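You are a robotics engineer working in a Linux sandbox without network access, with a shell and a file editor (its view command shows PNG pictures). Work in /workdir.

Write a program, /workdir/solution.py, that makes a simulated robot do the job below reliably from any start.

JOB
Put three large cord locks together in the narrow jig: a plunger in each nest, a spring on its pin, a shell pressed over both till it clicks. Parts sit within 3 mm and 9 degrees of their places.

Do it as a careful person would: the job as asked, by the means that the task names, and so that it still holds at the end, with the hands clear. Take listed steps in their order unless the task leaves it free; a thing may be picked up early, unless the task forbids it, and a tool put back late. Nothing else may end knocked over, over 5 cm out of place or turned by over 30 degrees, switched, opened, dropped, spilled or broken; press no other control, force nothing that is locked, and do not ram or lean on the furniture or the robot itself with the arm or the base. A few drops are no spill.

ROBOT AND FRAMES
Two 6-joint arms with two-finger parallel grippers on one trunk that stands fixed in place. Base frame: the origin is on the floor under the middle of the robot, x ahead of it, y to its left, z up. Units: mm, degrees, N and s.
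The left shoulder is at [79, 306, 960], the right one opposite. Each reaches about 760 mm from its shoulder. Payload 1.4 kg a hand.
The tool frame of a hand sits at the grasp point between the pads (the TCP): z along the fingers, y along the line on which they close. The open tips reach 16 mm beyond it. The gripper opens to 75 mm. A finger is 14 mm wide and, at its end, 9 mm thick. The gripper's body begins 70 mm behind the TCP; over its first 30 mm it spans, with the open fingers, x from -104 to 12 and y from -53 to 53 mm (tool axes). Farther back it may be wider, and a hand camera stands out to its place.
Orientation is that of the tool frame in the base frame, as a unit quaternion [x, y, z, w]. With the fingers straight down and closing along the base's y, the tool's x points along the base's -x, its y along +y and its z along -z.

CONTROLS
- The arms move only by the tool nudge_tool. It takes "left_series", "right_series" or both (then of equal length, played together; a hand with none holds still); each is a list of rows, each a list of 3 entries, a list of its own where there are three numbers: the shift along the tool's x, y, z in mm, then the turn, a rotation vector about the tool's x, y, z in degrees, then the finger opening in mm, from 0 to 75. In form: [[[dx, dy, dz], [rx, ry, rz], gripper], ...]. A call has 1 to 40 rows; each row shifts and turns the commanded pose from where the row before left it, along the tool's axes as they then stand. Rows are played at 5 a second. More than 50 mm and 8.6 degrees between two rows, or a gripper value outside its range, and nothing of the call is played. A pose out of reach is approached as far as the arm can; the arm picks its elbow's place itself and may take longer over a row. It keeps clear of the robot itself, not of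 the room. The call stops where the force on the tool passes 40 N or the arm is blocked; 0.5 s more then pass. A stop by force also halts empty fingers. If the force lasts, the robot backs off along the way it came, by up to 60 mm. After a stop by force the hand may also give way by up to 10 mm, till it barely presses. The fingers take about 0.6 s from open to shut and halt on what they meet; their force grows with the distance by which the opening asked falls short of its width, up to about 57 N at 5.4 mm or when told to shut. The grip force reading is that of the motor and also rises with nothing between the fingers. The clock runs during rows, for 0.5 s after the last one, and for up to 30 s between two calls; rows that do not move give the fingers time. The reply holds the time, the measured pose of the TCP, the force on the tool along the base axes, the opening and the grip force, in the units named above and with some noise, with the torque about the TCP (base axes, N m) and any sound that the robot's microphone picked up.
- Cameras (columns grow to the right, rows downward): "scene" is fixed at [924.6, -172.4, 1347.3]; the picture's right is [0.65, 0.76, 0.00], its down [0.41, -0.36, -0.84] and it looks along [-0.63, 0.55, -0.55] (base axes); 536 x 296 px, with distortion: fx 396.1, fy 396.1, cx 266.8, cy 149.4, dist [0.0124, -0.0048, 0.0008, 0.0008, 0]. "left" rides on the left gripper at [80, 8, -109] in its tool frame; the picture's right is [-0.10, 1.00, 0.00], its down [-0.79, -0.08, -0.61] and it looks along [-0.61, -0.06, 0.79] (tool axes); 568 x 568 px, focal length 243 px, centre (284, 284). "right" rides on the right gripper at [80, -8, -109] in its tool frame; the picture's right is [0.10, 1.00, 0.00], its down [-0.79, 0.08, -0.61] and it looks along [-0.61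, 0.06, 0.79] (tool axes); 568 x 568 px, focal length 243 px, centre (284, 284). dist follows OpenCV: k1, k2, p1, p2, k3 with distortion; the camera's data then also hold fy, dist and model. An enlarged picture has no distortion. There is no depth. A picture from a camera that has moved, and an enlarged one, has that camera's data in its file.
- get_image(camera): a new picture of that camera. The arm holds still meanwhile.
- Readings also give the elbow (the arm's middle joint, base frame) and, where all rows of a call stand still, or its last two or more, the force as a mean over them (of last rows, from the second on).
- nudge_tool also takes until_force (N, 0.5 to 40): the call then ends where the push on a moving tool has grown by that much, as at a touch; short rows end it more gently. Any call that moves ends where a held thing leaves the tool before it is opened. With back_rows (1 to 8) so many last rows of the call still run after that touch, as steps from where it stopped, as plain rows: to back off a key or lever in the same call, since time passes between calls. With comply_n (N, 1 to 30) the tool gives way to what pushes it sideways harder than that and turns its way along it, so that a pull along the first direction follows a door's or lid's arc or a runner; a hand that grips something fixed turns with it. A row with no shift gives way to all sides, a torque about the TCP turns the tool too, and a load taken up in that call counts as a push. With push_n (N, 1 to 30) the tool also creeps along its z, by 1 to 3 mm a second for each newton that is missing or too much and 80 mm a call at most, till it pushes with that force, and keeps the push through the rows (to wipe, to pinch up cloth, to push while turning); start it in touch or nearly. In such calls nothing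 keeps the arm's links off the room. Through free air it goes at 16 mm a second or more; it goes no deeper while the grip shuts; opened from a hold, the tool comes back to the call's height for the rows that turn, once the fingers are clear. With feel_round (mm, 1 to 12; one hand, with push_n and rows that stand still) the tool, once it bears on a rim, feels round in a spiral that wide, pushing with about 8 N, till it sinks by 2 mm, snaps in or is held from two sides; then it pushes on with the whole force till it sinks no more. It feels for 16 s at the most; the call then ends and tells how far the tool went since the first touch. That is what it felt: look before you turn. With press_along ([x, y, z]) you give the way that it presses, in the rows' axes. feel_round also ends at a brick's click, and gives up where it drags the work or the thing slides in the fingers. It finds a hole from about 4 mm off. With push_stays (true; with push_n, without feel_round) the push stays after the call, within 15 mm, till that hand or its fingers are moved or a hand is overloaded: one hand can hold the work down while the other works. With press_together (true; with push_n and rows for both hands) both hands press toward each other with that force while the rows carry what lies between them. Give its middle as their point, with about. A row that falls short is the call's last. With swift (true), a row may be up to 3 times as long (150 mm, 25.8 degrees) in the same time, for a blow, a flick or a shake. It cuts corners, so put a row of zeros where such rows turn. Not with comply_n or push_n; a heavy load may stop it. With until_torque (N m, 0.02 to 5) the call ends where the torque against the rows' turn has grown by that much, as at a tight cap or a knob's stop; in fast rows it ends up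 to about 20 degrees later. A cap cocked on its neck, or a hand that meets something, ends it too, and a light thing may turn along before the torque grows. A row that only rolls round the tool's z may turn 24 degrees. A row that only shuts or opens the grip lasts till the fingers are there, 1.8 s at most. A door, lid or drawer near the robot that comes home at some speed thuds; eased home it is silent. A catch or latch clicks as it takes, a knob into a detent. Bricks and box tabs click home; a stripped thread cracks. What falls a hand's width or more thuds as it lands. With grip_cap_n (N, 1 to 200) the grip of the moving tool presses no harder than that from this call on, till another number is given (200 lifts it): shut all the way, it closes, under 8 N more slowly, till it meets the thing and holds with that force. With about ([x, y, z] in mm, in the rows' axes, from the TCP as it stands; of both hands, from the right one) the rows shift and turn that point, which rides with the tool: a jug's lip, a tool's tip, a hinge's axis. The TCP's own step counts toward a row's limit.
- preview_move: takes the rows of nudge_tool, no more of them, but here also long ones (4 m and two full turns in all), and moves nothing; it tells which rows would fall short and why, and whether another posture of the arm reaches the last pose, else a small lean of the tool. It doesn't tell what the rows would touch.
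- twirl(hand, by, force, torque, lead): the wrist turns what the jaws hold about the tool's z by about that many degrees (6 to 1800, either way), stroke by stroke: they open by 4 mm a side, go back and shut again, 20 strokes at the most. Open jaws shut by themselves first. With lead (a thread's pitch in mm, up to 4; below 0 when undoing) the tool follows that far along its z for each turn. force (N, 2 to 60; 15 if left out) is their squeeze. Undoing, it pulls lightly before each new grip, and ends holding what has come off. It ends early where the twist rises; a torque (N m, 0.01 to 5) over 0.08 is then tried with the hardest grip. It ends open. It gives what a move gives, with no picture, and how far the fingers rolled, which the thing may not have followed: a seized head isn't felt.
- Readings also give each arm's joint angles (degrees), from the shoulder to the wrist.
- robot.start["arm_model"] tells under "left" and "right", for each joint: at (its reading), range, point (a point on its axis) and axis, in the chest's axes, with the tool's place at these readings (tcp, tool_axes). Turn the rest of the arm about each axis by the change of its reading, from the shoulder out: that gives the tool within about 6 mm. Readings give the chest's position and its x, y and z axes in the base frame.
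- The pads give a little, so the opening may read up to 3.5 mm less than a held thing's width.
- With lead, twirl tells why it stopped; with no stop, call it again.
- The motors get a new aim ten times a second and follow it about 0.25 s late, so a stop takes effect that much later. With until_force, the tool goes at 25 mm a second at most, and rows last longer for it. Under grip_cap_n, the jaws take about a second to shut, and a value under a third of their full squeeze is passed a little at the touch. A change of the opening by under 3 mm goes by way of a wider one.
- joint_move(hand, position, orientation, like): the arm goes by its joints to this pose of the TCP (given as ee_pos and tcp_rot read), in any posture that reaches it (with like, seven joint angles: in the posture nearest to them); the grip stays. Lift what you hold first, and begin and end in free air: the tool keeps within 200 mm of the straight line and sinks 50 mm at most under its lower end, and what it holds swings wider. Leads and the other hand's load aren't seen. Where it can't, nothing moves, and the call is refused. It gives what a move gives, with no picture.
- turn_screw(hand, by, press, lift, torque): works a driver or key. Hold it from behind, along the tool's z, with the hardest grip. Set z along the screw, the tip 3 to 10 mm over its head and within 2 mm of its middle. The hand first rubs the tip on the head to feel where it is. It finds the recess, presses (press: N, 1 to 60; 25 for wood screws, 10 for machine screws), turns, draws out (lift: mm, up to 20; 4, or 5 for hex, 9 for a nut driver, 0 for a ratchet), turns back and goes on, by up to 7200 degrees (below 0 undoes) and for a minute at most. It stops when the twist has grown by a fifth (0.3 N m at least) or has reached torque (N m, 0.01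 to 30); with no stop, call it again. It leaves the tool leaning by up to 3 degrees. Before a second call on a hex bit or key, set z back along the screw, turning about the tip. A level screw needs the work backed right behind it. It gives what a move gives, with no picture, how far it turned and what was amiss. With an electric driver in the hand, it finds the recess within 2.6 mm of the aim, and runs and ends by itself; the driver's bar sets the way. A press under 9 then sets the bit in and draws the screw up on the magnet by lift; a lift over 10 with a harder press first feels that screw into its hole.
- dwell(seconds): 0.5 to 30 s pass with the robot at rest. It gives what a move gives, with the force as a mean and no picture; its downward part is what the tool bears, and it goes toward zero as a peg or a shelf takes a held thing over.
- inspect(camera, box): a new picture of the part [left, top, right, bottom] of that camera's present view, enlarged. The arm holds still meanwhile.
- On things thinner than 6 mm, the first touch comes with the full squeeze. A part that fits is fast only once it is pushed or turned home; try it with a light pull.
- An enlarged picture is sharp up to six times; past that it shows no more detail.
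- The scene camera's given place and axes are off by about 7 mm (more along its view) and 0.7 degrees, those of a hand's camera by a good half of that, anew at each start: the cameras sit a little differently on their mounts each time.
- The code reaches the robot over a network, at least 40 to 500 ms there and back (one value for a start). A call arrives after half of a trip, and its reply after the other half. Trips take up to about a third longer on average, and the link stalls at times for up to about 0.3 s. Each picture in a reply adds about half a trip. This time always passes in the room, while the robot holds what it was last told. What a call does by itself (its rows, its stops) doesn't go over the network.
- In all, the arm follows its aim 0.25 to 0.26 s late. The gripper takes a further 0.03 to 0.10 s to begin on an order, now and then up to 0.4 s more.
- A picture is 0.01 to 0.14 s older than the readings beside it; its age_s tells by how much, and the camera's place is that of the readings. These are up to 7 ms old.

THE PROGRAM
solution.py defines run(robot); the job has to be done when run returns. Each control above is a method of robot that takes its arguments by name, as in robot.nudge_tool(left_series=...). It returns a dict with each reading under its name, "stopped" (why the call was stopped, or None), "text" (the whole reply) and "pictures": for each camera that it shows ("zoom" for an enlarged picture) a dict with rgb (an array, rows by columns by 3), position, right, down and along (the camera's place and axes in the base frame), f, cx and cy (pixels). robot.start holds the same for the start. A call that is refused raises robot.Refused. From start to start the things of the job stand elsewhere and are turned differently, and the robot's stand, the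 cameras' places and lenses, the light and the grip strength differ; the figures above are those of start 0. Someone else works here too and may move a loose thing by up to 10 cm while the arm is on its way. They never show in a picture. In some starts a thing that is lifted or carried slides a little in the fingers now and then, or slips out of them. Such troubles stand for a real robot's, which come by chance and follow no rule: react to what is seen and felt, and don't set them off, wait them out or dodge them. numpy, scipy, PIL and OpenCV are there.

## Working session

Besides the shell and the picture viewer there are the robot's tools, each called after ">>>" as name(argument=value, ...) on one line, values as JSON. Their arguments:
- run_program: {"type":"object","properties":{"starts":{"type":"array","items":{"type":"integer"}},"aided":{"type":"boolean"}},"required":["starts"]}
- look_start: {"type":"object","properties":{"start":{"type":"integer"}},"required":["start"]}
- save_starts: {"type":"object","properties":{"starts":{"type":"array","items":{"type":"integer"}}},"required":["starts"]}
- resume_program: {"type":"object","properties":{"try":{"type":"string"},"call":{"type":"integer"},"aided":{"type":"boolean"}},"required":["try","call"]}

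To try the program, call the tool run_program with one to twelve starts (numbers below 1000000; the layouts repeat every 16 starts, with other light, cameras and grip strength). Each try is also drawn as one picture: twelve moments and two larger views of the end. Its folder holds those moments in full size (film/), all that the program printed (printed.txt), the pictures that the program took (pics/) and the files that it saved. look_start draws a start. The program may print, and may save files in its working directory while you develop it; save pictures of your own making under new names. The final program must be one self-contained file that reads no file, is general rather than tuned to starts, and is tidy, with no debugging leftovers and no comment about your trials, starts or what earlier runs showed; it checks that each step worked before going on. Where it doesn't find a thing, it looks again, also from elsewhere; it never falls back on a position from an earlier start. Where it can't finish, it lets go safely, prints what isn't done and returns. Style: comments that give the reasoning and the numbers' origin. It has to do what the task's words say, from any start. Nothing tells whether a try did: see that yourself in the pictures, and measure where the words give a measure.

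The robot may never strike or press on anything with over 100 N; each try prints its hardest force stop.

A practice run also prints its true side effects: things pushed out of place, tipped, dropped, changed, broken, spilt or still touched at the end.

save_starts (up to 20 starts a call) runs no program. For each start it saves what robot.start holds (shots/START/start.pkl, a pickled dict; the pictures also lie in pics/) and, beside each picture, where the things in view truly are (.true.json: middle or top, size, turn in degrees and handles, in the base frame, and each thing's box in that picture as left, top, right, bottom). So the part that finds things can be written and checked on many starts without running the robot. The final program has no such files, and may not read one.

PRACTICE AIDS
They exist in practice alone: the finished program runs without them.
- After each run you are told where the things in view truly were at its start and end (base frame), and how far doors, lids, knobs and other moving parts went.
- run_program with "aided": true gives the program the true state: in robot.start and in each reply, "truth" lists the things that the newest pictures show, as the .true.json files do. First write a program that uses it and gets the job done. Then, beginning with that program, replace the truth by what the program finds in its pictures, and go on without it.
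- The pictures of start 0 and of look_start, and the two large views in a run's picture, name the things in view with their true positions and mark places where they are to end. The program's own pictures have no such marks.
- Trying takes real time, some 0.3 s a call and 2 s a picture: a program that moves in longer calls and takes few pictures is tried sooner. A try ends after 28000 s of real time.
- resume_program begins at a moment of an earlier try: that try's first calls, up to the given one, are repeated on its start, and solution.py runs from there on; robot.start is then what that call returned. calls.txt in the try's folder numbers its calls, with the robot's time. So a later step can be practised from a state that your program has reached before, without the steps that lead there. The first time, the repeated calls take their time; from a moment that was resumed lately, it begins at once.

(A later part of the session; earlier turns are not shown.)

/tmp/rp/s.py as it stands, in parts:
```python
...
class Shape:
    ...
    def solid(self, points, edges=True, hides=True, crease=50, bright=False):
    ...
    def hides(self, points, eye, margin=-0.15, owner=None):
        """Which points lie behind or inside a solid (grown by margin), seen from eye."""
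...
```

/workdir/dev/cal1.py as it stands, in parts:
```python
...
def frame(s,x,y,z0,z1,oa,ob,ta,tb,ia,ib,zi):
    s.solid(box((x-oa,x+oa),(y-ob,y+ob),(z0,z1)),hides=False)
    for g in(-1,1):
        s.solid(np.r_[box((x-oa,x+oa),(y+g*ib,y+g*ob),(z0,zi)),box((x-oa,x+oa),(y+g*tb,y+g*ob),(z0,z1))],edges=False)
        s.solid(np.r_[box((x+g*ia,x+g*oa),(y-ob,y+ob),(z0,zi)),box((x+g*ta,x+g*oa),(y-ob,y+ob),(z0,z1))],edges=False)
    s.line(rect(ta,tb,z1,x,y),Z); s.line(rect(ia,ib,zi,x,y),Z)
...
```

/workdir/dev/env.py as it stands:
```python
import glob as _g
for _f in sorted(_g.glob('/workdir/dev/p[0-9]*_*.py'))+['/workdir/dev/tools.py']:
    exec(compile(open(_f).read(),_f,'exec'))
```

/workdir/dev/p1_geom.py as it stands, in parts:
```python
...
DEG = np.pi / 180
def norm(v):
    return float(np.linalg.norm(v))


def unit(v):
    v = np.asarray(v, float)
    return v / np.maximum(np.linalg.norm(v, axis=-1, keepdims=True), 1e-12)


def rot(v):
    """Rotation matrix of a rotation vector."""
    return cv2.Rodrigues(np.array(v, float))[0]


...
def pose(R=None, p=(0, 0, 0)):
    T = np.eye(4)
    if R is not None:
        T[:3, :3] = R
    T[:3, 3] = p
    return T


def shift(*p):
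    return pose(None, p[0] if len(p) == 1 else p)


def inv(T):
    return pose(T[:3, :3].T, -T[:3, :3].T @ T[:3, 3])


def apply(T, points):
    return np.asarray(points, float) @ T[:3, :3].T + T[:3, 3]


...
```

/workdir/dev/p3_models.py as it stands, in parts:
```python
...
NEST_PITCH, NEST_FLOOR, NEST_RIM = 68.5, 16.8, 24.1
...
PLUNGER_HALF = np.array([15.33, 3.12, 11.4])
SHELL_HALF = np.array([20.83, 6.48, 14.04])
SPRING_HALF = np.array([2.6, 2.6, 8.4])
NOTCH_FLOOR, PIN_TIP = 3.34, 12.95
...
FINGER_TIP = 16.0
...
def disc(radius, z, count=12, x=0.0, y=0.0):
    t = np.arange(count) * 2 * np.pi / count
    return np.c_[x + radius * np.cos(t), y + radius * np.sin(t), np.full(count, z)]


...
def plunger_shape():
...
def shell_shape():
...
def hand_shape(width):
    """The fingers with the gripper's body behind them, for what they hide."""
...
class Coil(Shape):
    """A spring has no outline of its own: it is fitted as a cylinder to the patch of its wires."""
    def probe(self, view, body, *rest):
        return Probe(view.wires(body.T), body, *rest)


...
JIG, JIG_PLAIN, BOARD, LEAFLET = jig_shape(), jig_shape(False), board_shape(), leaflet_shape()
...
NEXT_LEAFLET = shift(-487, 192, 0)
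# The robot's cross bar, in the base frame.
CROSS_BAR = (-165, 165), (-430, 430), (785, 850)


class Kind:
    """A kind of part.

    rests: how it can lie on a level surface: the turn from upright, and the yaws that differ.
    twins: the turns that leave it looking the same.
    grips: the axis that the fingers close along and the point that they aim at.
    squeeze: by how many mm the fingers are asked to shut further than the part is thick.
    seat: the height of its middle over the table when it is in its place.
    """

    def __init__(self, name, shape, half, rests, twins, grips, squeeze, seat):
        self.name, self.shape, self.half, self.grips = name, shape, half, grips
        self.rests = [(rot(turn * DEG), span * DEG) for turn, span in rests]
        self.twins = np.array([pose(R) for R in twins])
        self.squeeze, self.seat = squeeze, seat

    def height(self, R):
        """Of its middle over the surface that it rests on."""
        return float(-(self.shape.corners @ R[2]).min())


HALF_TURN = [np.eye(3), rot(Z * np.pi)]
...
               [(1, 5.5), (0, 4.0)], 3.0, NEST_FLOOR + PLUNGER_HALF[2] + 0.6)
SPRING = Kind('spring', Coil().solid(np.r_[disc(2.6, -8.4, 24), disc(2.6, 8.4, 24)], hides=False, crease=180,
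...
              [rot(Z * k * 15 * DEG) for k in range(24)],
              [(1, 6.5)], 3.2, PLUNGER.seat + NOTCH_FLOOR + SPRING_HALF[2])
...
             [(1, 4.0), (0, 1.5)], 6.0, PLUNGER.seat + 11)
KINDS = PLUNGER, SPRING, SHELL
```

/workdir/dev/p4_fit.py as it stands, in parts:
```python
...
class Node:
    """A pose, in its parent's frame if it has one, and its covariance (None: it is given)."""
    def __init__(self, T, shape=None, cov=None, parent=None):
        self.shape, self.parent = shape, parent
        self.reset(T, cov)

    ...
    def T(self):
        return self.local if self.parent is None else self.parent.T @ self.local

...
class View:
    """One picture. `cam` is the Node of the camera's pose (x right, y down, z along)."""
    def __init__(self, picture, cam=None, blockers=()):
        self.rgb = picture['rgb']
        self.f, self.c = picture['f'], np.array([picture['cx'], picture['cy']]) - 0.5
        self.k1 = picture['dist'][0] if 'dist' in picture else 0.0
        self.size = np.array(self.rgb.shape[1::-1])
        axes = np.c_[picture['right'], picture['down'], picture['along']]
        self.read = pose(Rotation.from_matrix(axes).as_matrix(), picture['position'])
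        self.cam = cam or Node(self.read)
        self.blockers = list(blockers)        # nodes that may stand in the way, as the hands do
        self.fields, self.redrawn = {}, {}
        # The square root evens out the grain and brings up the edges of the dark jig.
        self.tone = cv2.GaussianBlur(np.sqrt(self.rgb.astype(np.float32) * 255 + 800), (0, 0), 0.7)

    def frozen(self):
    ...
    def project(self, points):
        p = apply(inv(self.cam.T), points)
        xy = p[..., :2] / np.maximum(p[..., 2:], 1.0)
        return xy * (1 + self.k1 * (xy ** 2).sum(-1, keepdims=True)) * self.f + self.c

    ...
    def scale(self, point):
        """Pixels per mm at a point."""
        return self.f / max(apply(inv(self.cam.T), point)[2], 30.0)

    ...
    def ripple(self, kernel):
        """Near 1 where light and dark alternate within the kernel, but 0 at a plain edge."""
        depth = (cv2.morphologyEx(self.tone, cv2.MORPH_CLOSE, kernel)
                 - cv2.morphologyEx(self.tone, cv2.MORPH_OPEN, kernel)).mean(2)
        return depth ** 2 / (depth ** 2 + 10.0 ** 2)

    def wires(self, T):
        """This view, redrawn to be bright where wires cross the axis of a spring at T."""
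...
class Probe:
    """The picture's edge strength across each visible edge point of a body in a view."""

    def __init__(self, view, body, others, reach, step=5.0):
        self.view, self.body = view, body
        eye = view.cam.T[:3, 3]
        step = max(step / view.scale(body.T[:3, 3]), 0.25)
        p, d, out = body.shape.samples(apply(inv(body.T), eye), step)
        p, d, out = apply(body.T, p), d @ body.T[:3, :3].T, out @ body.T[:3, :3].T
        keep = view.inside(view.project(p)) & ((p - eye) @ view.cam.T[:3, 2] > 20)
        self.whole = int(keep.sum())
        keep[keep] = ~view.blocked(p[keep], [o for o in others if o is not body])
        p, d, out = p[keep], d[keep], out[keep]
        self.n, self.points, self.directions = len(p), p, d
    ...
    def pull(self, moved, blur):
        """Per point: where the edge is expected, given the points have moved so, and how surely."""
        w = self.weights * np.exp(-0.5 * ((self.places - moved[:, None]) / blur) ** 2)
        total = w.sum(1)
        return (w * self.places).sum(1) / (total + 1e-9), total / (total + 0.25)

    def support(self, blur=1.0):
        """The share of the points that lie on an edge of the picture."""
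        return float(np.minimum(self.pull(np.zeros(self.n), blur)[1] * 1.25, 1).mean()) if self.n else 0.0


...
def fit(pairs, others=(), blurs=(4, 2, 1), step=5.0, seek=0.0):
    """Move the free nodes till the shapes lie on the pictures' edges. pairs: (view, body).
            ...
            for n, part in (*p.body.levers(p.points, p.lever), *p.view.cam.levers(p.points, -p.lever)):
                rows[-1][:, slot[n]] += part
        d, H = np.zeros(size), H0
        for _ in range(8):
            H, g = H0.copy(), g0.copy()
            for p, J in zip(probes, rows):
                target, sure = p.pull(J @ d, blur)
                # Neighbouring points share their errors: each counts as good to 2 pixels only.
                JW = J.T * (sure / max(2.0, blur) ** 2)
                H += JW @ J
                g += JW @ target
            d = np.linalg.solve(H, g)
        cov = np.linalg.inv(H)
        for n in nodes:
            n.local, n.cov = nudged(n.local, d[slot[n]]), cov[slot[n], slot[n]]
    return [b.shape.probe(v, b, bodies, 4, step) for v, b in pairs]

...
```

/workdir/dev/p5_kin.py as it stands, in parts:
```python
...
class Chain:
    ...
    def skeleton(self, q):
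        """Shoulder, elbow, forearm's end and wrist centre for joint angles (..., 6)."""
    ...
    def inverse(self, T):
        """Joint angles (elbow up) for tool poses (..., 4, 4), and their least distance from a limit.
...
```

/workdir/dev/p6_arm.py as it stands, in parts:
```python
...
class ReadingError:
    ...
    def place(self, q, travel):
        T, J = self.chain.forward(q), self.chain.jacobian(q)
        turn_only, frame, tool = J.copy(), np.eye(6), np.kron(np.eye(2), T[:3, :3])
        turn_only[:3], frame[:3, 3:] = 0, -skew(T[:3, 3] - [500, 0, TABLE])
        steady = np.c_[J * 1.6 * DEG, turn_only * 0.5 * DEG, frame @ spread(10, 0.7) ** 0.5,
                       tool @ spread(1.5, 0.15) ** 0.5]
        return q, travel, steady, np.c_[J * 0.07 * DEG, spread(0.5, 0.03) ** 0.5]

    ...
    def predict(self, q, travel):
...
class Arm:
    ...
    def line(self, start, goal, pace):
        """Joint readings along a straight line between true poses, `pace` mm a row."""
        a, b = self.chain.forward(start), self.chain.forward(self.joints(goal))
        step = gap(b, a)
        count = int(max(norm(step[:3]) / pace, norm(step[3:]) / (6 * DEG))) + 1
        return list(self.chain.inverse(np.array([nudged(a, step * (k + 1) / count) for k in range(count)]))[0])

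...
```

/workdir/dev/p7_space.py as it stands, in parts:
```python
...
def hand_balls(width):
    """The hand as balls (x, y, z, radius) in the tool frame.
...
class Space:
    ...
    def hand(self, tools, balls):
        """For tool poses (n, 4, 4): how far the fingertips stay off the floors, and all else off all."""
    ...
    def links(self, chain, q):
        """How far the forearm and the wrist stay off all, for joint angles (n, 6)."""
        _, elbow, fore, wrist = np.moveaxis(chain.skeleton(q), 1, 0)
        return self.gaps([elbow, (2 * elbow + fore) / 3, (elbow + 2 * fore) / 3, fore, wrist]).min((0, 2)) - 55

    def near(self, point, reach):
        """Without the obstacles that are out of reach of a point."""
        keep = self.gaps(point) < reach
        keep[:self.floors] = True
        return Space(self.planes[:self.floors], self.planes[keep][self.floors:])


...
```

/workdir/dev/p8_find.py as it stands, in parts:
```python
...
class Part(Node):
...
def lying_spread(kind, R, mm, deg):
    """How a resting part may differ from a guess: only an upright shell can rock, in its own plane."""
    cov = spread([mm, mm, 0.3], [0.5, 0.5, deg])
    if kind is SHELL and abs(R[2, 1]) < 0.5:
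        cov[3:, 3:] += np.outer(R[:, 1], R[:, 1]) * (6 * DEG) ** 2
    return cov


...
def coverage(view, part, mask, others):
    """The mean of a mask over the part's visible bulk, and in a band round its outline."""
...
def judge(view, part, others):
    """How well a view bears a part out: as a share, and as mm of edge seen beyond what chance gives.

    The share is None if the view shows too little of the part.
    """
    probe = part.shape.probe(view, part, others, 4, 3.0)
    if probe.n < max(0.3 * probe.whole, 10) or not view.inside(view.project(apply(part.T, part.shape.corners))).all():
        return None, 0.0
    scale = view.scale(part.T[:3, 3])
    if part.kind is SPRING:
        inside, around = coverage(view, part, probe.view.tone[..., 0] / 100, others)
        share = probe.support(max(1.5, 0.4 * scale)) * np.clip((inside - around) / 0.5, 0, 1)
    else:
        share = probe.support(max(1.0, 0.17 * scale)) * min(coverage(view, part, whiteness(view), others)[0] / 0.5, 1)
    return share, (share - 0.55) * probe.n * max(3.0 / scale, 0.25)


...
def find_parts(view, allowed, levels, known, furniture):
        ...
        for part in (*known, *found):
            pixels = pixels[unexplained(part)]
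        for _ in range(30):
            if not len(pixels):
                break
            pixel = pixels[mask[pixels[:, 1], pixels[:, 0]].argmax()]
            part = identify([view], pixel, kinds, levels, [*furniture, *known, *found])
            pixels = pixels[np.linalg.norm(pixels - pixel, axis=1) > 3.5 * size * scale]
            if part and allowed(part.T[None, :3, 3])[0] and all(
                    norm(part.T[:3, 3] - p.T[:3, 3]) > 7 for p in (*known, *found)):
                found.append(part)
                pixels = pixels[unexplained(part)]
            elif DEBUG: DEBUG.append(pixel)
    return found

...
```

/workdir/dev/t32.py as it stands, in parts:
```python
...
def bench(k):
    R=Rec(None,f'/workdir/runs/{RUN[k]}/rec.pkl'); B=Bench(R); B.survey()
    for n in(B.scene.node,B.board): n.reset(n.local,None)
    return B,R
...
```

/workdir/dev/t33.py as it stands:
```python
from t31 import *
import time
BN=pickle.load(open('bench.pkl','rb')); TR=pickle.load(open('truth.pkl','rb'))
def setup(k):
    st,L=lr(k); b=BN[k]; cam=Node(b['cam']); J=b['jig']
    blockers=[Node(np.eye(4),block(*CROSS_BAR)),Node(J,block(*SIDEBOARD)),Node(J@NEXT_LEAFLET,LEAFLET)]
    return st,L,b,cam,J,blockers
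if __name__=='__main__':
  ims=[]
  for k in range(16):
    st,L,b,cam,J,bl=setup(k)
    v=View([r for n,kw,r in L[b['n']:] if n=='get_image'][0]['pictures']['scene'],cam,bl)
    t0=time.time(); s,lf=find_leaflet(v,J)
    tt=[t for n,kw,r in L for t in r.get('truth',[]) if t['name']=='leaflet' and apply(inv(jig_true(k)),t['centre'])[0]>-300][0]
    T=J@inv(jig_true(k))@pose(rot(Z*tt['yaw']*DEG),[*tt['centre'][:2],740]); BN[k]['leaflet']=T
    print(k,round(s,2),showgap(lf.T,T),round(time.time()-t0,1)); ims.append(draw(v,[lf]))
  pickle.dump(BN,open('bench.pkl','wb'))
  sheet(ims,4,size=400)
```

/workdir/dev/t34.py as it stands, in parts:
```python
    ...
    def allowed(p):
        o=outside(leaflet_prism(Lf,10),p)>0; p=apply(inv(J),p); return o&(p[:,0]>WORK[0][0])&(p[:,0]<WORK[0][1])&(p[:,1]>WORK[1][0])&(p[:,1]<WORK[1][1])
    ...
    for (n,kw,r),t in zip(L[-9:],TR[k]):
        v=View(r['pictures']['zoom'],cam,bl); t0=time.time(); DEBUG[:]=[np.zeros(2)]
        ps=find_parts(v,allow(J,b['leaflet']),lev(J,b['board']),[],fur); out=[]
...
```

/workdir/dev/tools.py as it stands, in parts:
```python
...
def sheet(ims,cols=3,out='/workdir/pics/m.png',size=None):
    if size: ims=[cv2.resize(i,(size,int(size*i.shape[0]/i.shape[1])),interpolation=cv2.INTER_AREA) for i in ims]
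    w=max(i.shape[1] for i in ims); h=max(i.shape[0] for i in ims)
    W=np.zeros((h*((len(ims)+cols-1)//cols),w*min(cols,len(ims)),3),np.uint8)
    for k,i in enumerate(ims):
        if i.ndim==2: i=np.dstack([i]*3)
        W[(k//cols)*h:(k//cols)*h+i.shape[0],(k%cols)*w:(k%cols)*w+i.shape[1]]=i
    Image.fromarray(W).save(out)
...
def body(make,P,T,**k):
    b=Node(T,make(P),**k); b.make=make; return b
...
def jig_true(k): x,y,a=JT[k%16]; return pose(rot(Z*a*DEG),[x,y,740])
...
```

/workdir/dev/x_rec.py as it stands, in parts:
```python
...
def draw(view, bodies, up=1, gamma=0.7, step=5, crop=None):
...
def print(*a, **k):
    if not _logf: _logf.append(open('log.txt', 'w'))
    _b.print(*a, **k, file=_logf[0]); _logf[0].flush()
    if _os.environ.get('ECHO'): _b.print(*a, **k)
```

View /workdir/pics/m.png

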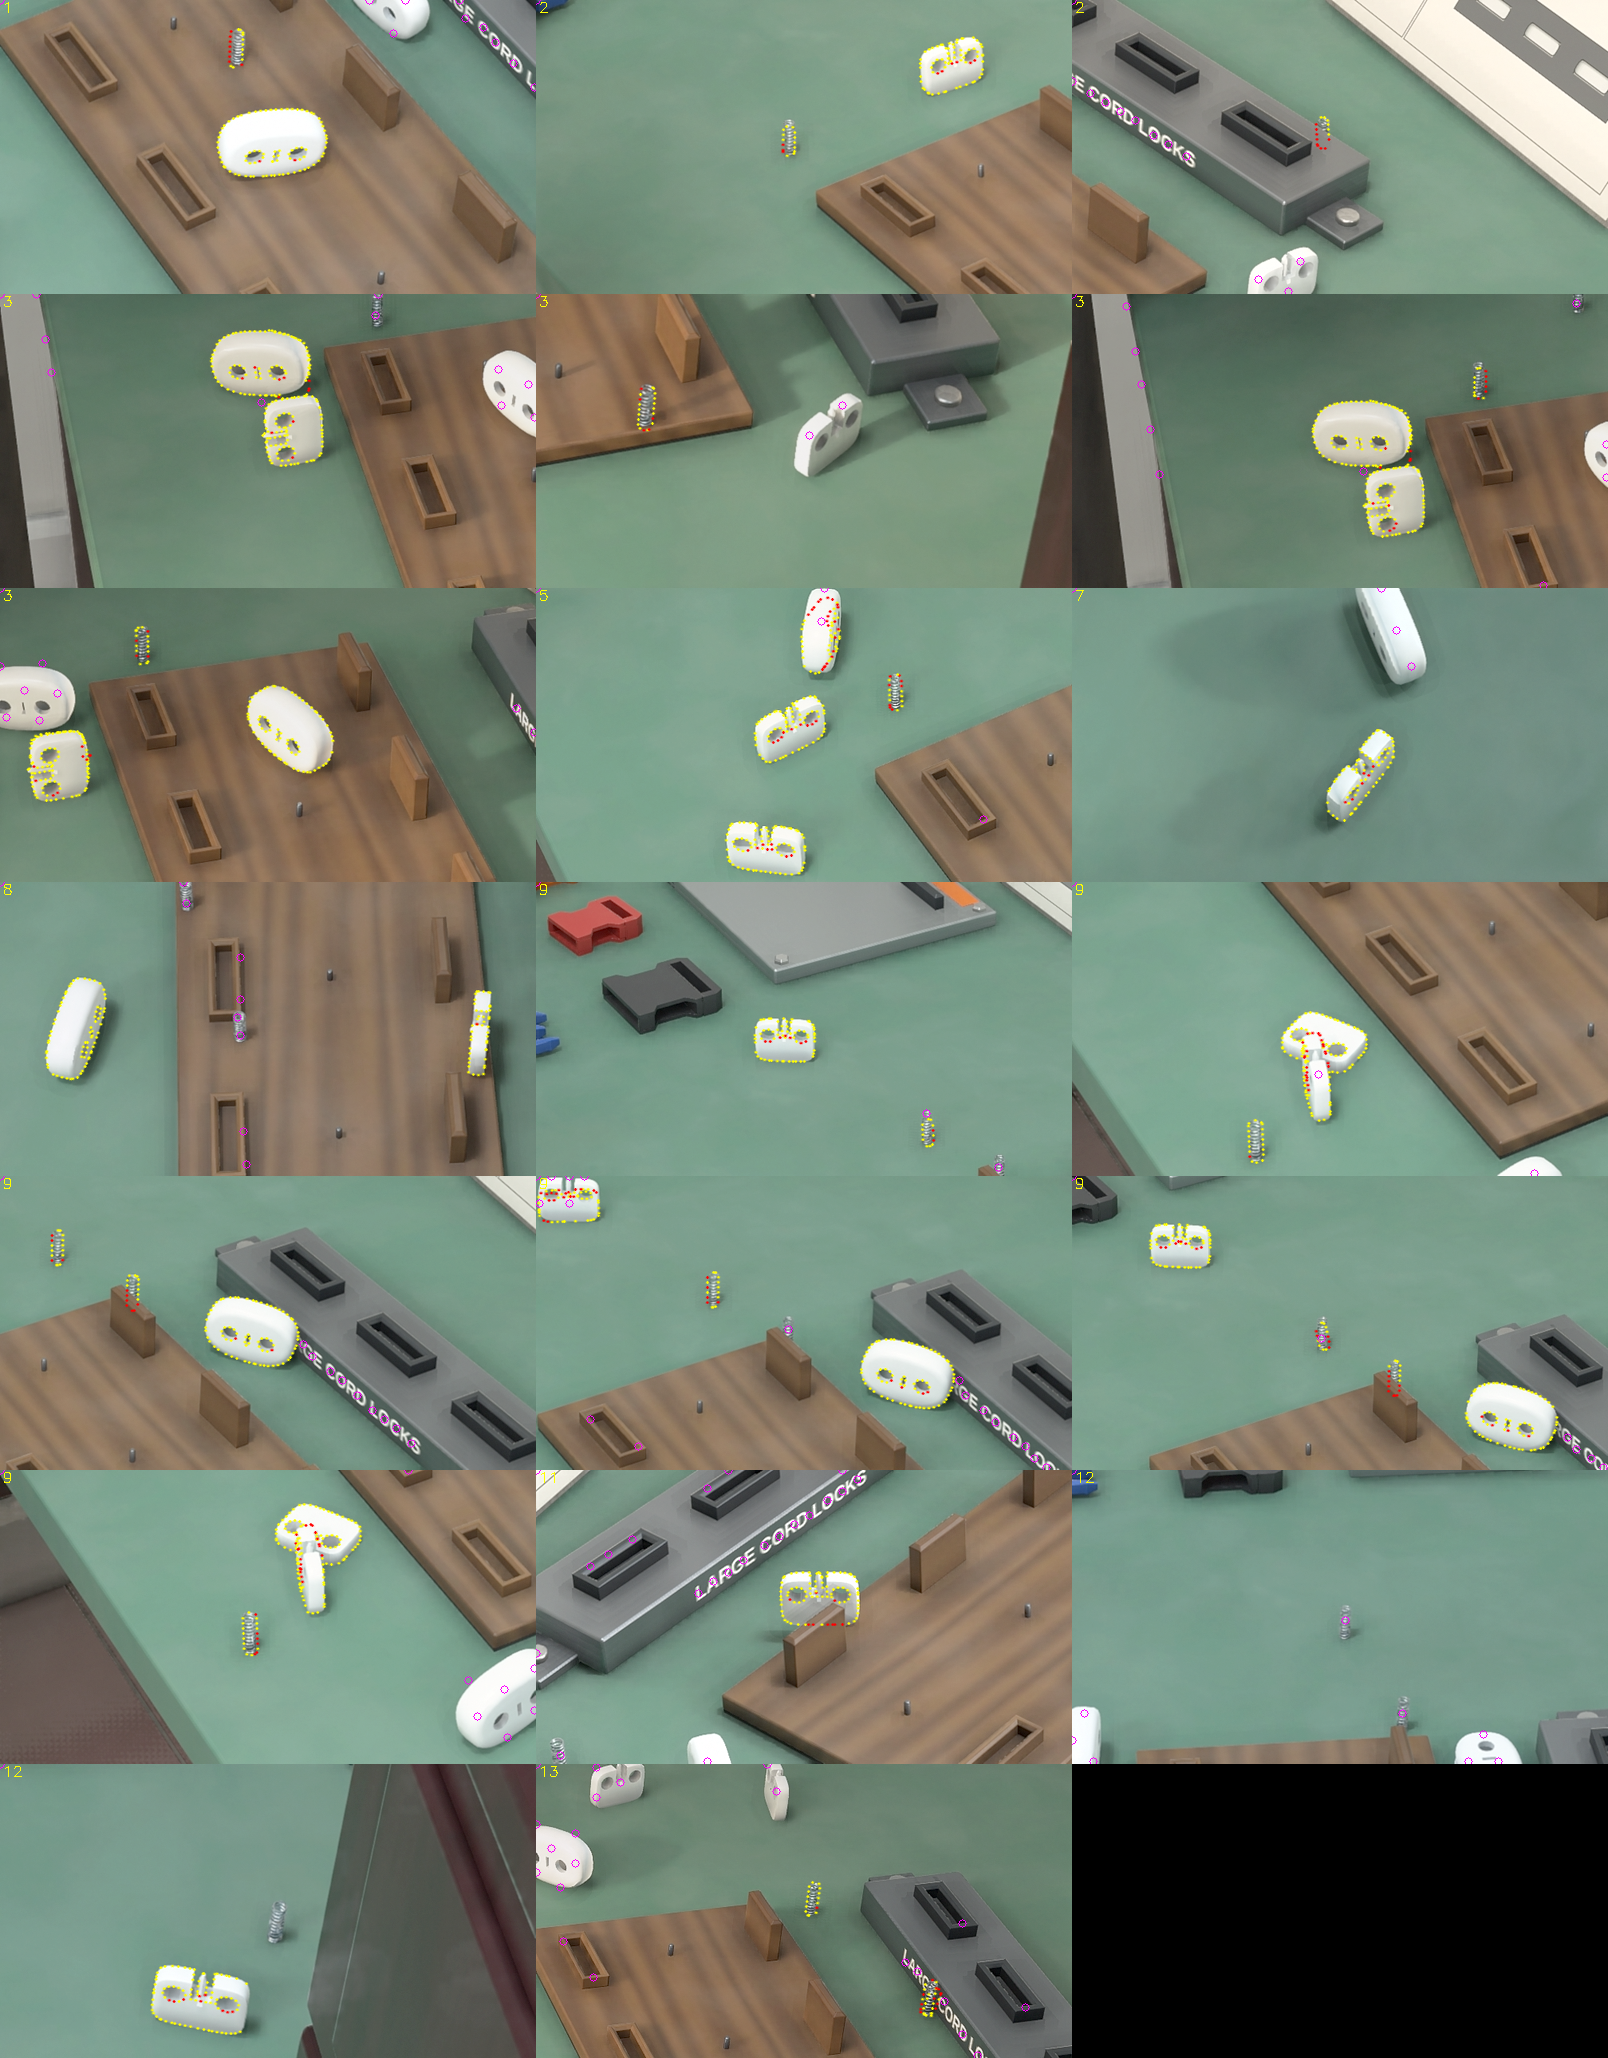

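```bash
cd /workdir/dev; cat > t35.py <<'E'
from t34 import *
ims=[]; errs=[]
for k in range(16):
    st,L,b,cam,J,bl=setup(k); fur=[Node(J,JIG_PLAIN),Node(b['board'],BOARD)]; C=J@inv(jig_true(k))
    for (n,kw,r),t in zip(L[-9:],TR[k]):
        if 'spring' not in t['name'] or t['tilt']: continue
        v=View(r['pictures']['zoom'],cam,[]); T=shift(apply(C,t['centre'])+[0,0,.4]); p=Part(SPRING,T,lying_spread(SPRING,np.eye(3),3,10))
        fit([(v,p)],fur,(3,2,1),3); s=judge(v,p,fur); w=v.wires(T); pr=p.shape.probe(v,p,fur,4,3.)
        c=tuple(map(float,v.project(T[:3,3]))); cv=coverage(v,p,w.tone[...,0]/100,fur)
        im=np.hstack([cv2.getRectSubPix(x,(130,170),(c[0]*3+1,c[1]*3+1)) for x in(draw(v,[p],3,1,3),cv2.resize((w.tone*2.5).astype(np.uint8),None,fx=3,fy=3))])
        cv2.putText(im,f"{k} {s[0] or 0:.2f} s{pr.support(1.5):.2f} {cv[0]:.2f} {cv[1]:.2f}",(2,12),0,.45,(255,255,0)); ims.append((s[0] or 0,im))
ims.sort(key=lambda x:x[0]); print([round(i[0],2) for i in ims]); sheet([i[1] for i in ims[:18]+ims[-6:]],6)
E
python t35.py
```

```text
[np.float64(0.47), np.float64(0.52), np.float64(0.55), np.float64(0.62), np.float64(0.62), np.float64(0.68), np.float64(0.72), np.float64(0.75), np.float64(0.76), np.float64(0.81), np.float64(0.84), np.float64(0.85), np.float64(0.85), np.float64(0.87), np.float64(0.87), np.float64(0.87), np.float64(0.87), np.float64(0.88), np.float64(0.88), np.float64(0.88), np.float64(0.88), np.float64(0.89), np.float64(0.89), np.float64(0.9), np.float64(0.93), np.float64(0.93), np.float64(0.93), np.float64(0.94), np.float64(0.94), np.float64(0.94), np.float64(0.95), np.float64(0.95), np.float64(0.95), np.float64(0.96), np.float64(0.96), np.float64(0.97), np.float64(0.97), np.float64(0.97), np.float64(0.98), np.float64(0.98), np.float64(0.98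), np.float64(0.98), np.float64(0.98), np.float64(0.98), np.float64(0.99), np.float64(0.99), np.float64(0.99)]
```

View /workdir/pics/m.png

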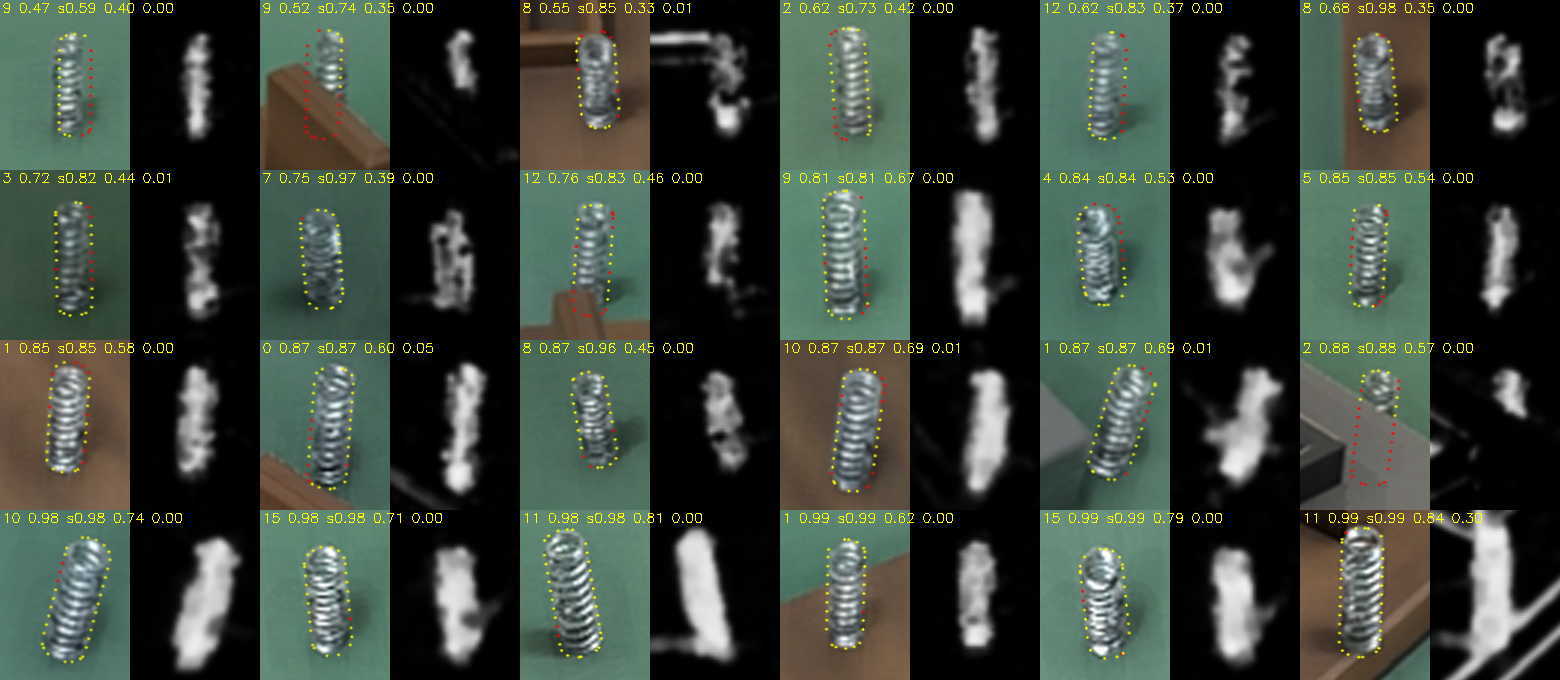

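```bash
cd /workdir/dev; python - <<'E'
s=open('p4_fit.py').read()
s=s.replace('''        self.tone = cv2.GaussianBlur(np.sqrt(self.rgb.astype(np.float32) * 255 + 800), (0, 0), 0.7)
''','''        tone = np.sqrt(self.rgb.astype(np.float32) * 255 + 800)
        self.tone, self.grey = cv2.GaussianBlur(tone, (0, 0), 0.7), cv2.GaussianBlur(tone.mean(2), (0, 0), 0.45)
''')
s=s.replace('''        depth = (cv2.morphologyEx(self.tone, cv2.MORPH_CLOSE, kernel)
                 - cv2.morphologyEx(self.tone, cv2.MORPH_OPEN, kernel)).mean(2)
        return depth ** 2 / (depth ** 2 + 10.0 ** 2)''','''        depth = (cv2.morphologyEx(self.grey, cv2.MORPH_CLOSE, kernel)
                 - cv2.morphologyEx(self.grey, cv2.MORPH_OPEN, kernel))
        return depth ** 3 / (depth ** 3 + 11.0 ** 3)''')
s=s.replace('''    def __init__(self, view, body, others, reach, step=5.0):
        self.view, self.body = view, body
''','''    def __init__(self, view, body, others, reach, step=5.0, soft=0.0):
        self.view, self.body, self.soft = view, body, soft * view.scale(body.T[:3, 3])
        reach = max(reach, 2.5 * self.soft + 2)
''')
s=s.replace("(self.places - moved[:, None]) / blur) ** 2)","(self.places - moved[:, None]) / max(blur, self.soft)) ** 2)")
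s=s.replace("JW = J.T * (sure / max(2.0, blur) ** 2)","JW = J.T * (sure / max(2.0, blur, p.soft) ** 2)")
open('p4_fit.py','w').write(s)
s=open('p3_models.py').read()
s=s.replace('''        return Probe(view.wires(body.T), body, *rest)''','''        # The patch's border is only good to 0.6 mm: both sides must keep pulling.
        return Probe(view.wires(body.T), body, *rest, soft=0.6)''')
open('p3_models.py','w').write(s)
s=open('p8_find.py').read()
s=s.replace("share = probe.support(max(1.5, 0.4 * scale)) * np.clip((inside - around) / 0.5, 0, 1)","share = probe.support() * np.clip((inside - around) / 0.45, 0, 1)")
s=s.replace("others)[0] / 0.5, 1)","others)[0] / 0.2, 1)")
s=s.replace('''            if part and allowed(part.T[None, :3, 3])[0] and all(
                    norm(part.T[:3, 3] - p.T[:3, 3]) > 7 for p in (*known, *found)):
''','''            # What is mostly hidden behind another part may only have borrowed that one's edges.
            if part and allowed(part.T[None, :3, 3])[0] and not any(
                    p.shape.hides(apply(inv(p.T) @ part.T, part.shape.corners), apply(inv(p.T), view.cam.T[:3, 3]),
                                  1.0).mean() > 0.5 or norm(part.T[:3, 3] - p.T[:3, 3]) < 7 for p in (*known, *found)):
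''')
open('p8_find.py','w').write(s)
E
python t35.py | sed 's/np.float64//g'
```

```text
[(0.83), (0.85), (0.85), (0.87), (0.87), (0.91), (0.92), (0.93), (0.95), (0.96), (0.96), (0.96), (0.96), (0.97), (0.97), (0.97), (0.98), (0.98), (0.98), (0.99), (0.99), (0.99), (0.99), (0.99), (0.99), (0.99), (0.99), (0.99), (0.99), (0.99), (0.99), (0.99), (0.99), (1.0), (1.0), (1.0), (1.0), (1.0), (1.0), (1.0), (1.0), (1.0), (1.0), (1.0), (1.0), (1.0), (1.0)]
```

View /workdir/pics/m.png

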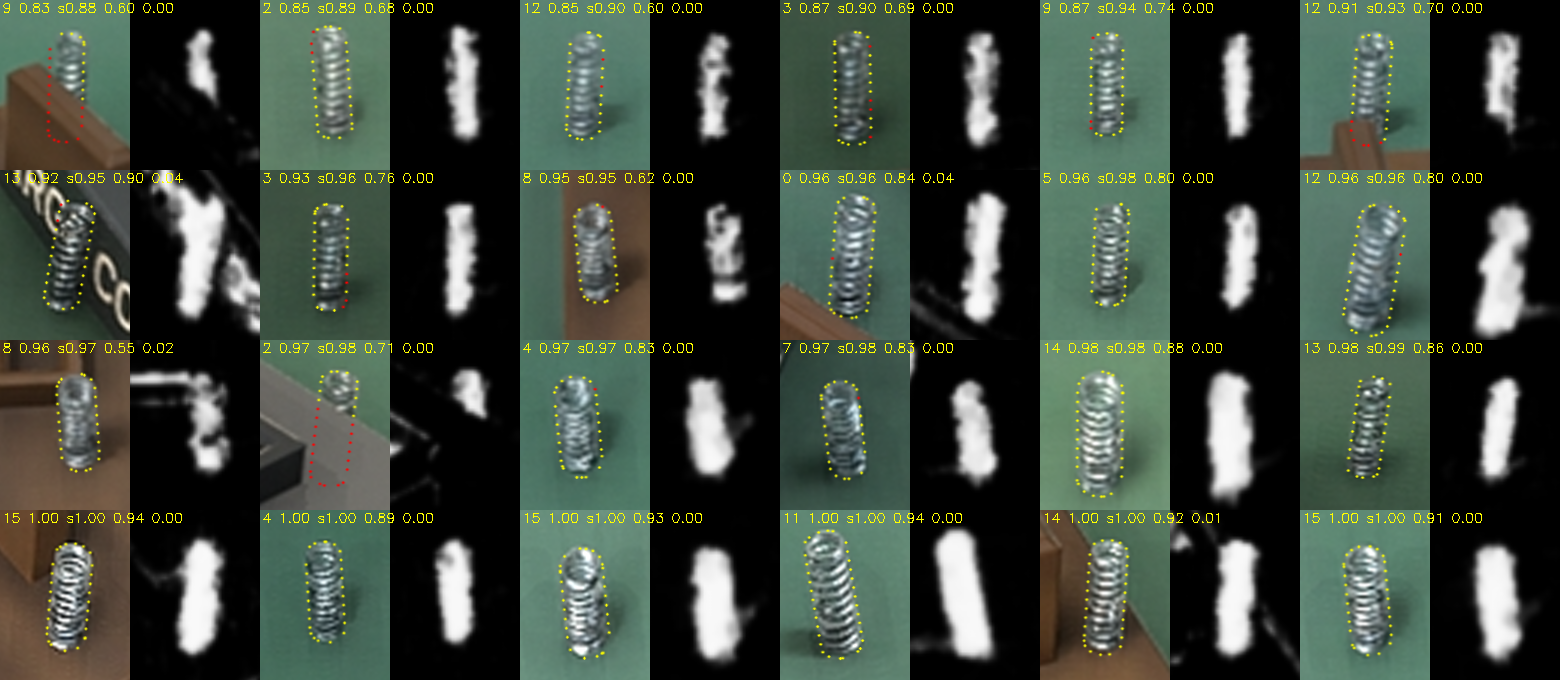

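```bash
cd /workdir/dev; export OMP_NUM_THREADS=1; (nohup python t34.py 1 2 3 5 7 8 9 11 12 13 > o0.txt 2>&1 &) ; sleep 5
python - <<'E'
s=open('p3_models.py').read()
a=s.index("class Kind:")
s=s[:a]+'''class Kind:
    """A kind of part.

    rests: how it can lie on a level surface: the turn from upright, and the yaws that differ.
    twins: the turns that leave it looking the same.
    grips: the axis that the fingers close along, the point that they aim at, and a cost.
    bite: how far the fingertips reach beyond that point.
    squeeze: by how many mm the fingers are asked to shut further than the part is thick.
    seat: the height of its middle over the table when it is in its place.
    """

    def __init__(self, name, shape, half, rests, twins, grips, bite, squeeze, seat):
        self.name, self.shape, self.half, self.grips = name, shape, half, grips
        self.rests = [(rot(turn * DEG), span * DEG) for turn, span in rests]
        self.twins = np.array([pose(R) for R in twins])
        self.bite, self.squeeze, self.seat = bite, squeeze, seat

    def height(self, R):
        """Of its middle over the surface that it rests on."""
        return float(-(self.shape.corners @ R[2]).min())


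HALF_TURN = [np.eye(3), rot(Z * np.pi)]
PLUNGER = Kind('plunger', plunger_shape(), PLUNGER_HALF, [(0 * X, 180), (90 * X, 360), (90 * Y, 360)], HALF_TURN,
               [(Y, 5.5 * Z, 0.0), (X, 3 * Z, 1.5)] + [(a * Z, b * 8.5 * X, 4.0) for a in (-1, 1) for b in (-1, 1)],
               bite=4.0, squeeze=3.0, seat=NEST_FLOOR + PLUNGER_HALF[2] + 0.6)
SPRING = Kind('spring', Coil().solid(np.r_[disc(2.6, -8.4, 24), disc(2.6, 8.4, 24)], hides=False, crease=180,
                                     bright=True), SPRING_HALF, [(0 * X, 1), (90 * X, 180)],
              [rot(X * end) @ rot(Z * yaw) for end in (0, np.pi) for yaw in np.arange(0, 360, 10) * DEG],
              [(Y, 5.2 * Z, 0.0)], bite=3.0, squeeze=3.2, seat=PLUNGER.seat + NOTCH_FLOOR + SPRING_HALF[2])
SHELL = Kind('shell', shell_shape(), SHELL_HALF, [(0 * X, 180), (90 * X, 360), (180 * X, 180)], HALF_TURN,
             [(Y, 3 * Z, 0.0), (X, 0 * Z, 1.5), (Z, 0 * Z, 2.0), (-Z, 0 * Z, 2.0)],
             bite=6.0, squeeze=6.0, seat=PLUNGER.seat + 11)
KINDS = PLUNGER, SPRING, SHELL


'''
s=s.replace('''# The robot's cross bar, in the base frame.
CROSS_BAR = (-165, 165), (-430, 430), (785, 850)''','''# The robot's cross bar and mast, in the base frame.
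CROSS_BAR = (-165, 165), (-430, 430), (785, 850)
MAST = (-35, 35), (-35, 35), (850, 1600)''')
open('p3_models.py','w').write(s)
E
git mv 2>/dev/null; mv p9_bench.py p91_bench.py
cat > p90_plan.py <<'E'
# ----------------------------------------------------------------------------
# Choosing grasps.
# ----------------------------------------------------------------------------
PLAY = 3.0                                    # between each open finger and the part, at the least
REGRASP = 4.0                                 # the cost of setting a part down on the way


@functools.cache
def grasps(kind):
    """All the ways to hold a kind: the tool's poses in the part's frame, the widths, and costs."""
    found, thin = [], X if kind is SPRING else Y
    for axis, aim, cost in kind.grips:
        for turn in np.arange(0, 360, 3) * DEG:
            along = rot(axis * turn) @ (X if axis[2] else Z)
            R = np.c_[np.cross(axis, along), axis, along]
            width = 2 * kind.half @ np.abs(axis)
            found.append((pose(R, aim - along * (FINGER_TIP - kind.bite)), width, cost))
            # A part that lies flat is taken with a corner of the pads, which just touches the table.
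            down = thin * np.sign(along @ thin)
            if along @ down > 0.5 and abs(axis @ thin) < 0.5:
                corner = np.array([np.clip(40 * R[:, 0] @ down, -5.5, 5.5), 0, FINGER_TIP])
                lowest = max(down @ R @ [side, 0, FINGER_TIP] for side in (-5.6, 5.6))
                depth = kind.half @ np.abs(thin) - 0.1
                origin = aim - R @ (corner * [0.5, 0, 1] - 0.8 * depth * Z)
                found.append((pose(R, origin + down * (depth - lowest - origin @ down)), width, cost + 0.6))
    return tuple(np.array(column) for column in zip(*found))


def ramp(value, free, worst, cost):
    """No cost at `free`, growing to `cost` at `worst`, and not allowed beyond."""
    share = np.maximum((value - free) / (worst - free), 0)
    return np.where(share > 1, np.inf, cost * share ** 2)


def grasp_costs(arm, kind, T, space, eye):
    """For each grasp of a part at T: what it costs this arm, and the best tool pose for it."""
    keys, widths, plain = grasps(kind)
    tools = (T @ kind.twins)[:, None] @ keys
    costs = (ramp(np.abs(tools[..., 2, 1]), 0.12, 0.6, 20) + ramp(tools[..., 2, 2], -0.75, -0.3, 2) + plain)
    if kind is SPRING:
        costs[(T @ kind.twins)[:, 2, 2] < -0.5] = np.inf
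    # A typical posture tells how the readings will be off there.
    out = unit((T[:3, 3] - arm.chain.points[0]) * [1, 1, 0])
    typical = arm.chain.inverse(pose(np.c_[-out, np.cross(Z, out), -Z] @ rot(-0.4 * Y), T[:3, 3]))[0]
    offset = arm.error.predict(typical, arm.travel + 100)[0]
    live = np.nonzero(costs < np.inf)
    for rise in (0, 40):
        read = tools[live]
        read[:, :3, :3] = rot(-offset[3:]) @ read[:, :3, :3]
        read[:, :3, 3] += rise * Z - offset[:3]
        q, room = arm.chain.inverse(read)
        # With the elbow bent by less than 30 degrees the force reading runs wild.
        costs[live] += ramp(room / DEG, 15, 3, 1.5) + ramp(q[:, 2] / DEG, 50, 30, 1.5)
        keep = costs[live] < np.inf
        live, q = tuple(i[keep] for i in live), q[keep]
    if len(q):
        tool, space = tools[live], space.near(T[:3, 3], 420)
        extra = ramp(space.links(arm.chain, q) - 40 * 0, 30, 5, 3)
        for width in np.unique(widths[live[1]]):
            same = widths[live[1]] == width
            floor, rest = space.hand(tool[same], hand_balls(round(width + 2 * PLAY)))
            extra[same] += ramp(floor, 1.5, -0.4, 0.7) + ramp(rest, 7, 0.5, 4)
        # The hand's camera sees best from 55 degrees off the plumb line. The scene camera should
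        # see the fingertips too, and from another side.
        sight = unit(apply(tool, np.array([80, 0, -109])) if False else tool[:, :3, :3] @ unit([80, 0, -125]))
        toward = unit(eye - T[:3, 3])
        extra += ((np.arccos(sight[:, 2]) / DEG - 52) / 35) ** 2 + 6 * np.maximum(sight @ toward - 0.75, 0)
        eyes = ((eye - tool[:, :3, 3])[:, None] @ tool[:, :3, :3])[:, 0]
        bones = arm.chain.skeleton(q)[:, 1:] - T[:3, 3]
        bones = np.concatenate([bones, (bones[:, 1:] + bones[:, :-1]) / 2], 1)
        extra += 2.0 * (hand_shape(10).hides(eyes, np.array([0, 0, FINGER_TIP + 4]), 1.0)
                        | (np.linalg.norm(np.cross(bones, toward), axis=2).min(1) < 60))
        costs[live] += extra
    twin = costs.argmin(0)
    return costs.min(0), tools[twin, np.arange(len(keys))]


class Transfer:
    """One carry: who takes which part how, and where to."""

    def __init__(self, cost, arm, part, key, target, final):
        self.cost, self.arm, self.part, self.key, self.target, self.final = cost, arm, part, key, target, final


class Planner:
    """Plans how to bring a part to a seat, if need be by way of one or two free spots on the mat."""

    def __init__(self, bench, kind, seat):
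        self.bench, self.kind, self.seat = bench, kind, seat
        self.last = self.costs(seat, bench.space(seat=seat))

    def costs(self, T, space):
        eye = self.bench.scene.node.T[:3, 3]
        return np.concatenate([grasp_costs(arm, self.kind, T, space, eye)[0] for arm in self.bench.arms])

    @functools.cached_property
    def detours(self):
        """The stops, what each grasp costs at each, and what is left to do from each."""
        space, stops, table = self.bench.space(), [], []
        for spot in self.bench.free_spots():
            for rest, span in self.kind.rests:
                for yaw in np.arange(0, span, 22.5 * DEG):
                    stops.append(pose(rot(Z * yaw) @ rest, spot + Z * self.kind.height(rest)))
                    table.append(self.costs(stops[-1], space) + (rest[2, 2] < 0.5))
        table = np.array(table).reshape(-1, len(self.last))
        left = (table + self.last).min(1) + REGRASP
        holding = (table + left[:, None]).min(0, initial=np.inf)
        return stops, table, np.minimum(left, (table + holding).min(1) + REGRASP)

    def first_transfer(self, parts):
        best, count = None, len(grasps(self.kind)[0])
        firsts = [self.costs(part.T, self.bench.space(without=[part])) + part.grudge for part in parts]
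        for direct in (True, False):
            if not direct and best and best.cost < 2 * REGRASP + self.last.min():
                break
            stops, table, left = ([self.seat], self.last[None], np.zeros(1)) if direct else self.detours
            for part, first in zip(parts, firsts):
                total = first + table + left[:, None]
                if total.min(initial=np.inf) < (best.cost if best else np.inf):
                    stop, key = np.unravel_index(total.argmin(), total.shape)
                    best = Transfer(total.min(), self.bench.arms[key // count], part, key % count, stops[stop], direct)
        return best


E
sed -i 's/ - 40 \* 0, 30, 5, 3)/, 30, 5, 3)/; s/sight = unit(apply(tool, np.array(\[80, 0, -109\])) if False else tool\[:, :3, :3\] @ unit(\[80, 0, -125\]))/sight = tool[:, :3, :3] @ unit([80, 0, -125])/' p90_plan.py; grep -n "sight =\|space.links" p90_plan.py
```

```text
58:        extra = ramp(space.links(arm.chain, q), 30, 5, 3)
65:        sight = tool[:, :3, :3] @ unit([80, 0, -125])
```

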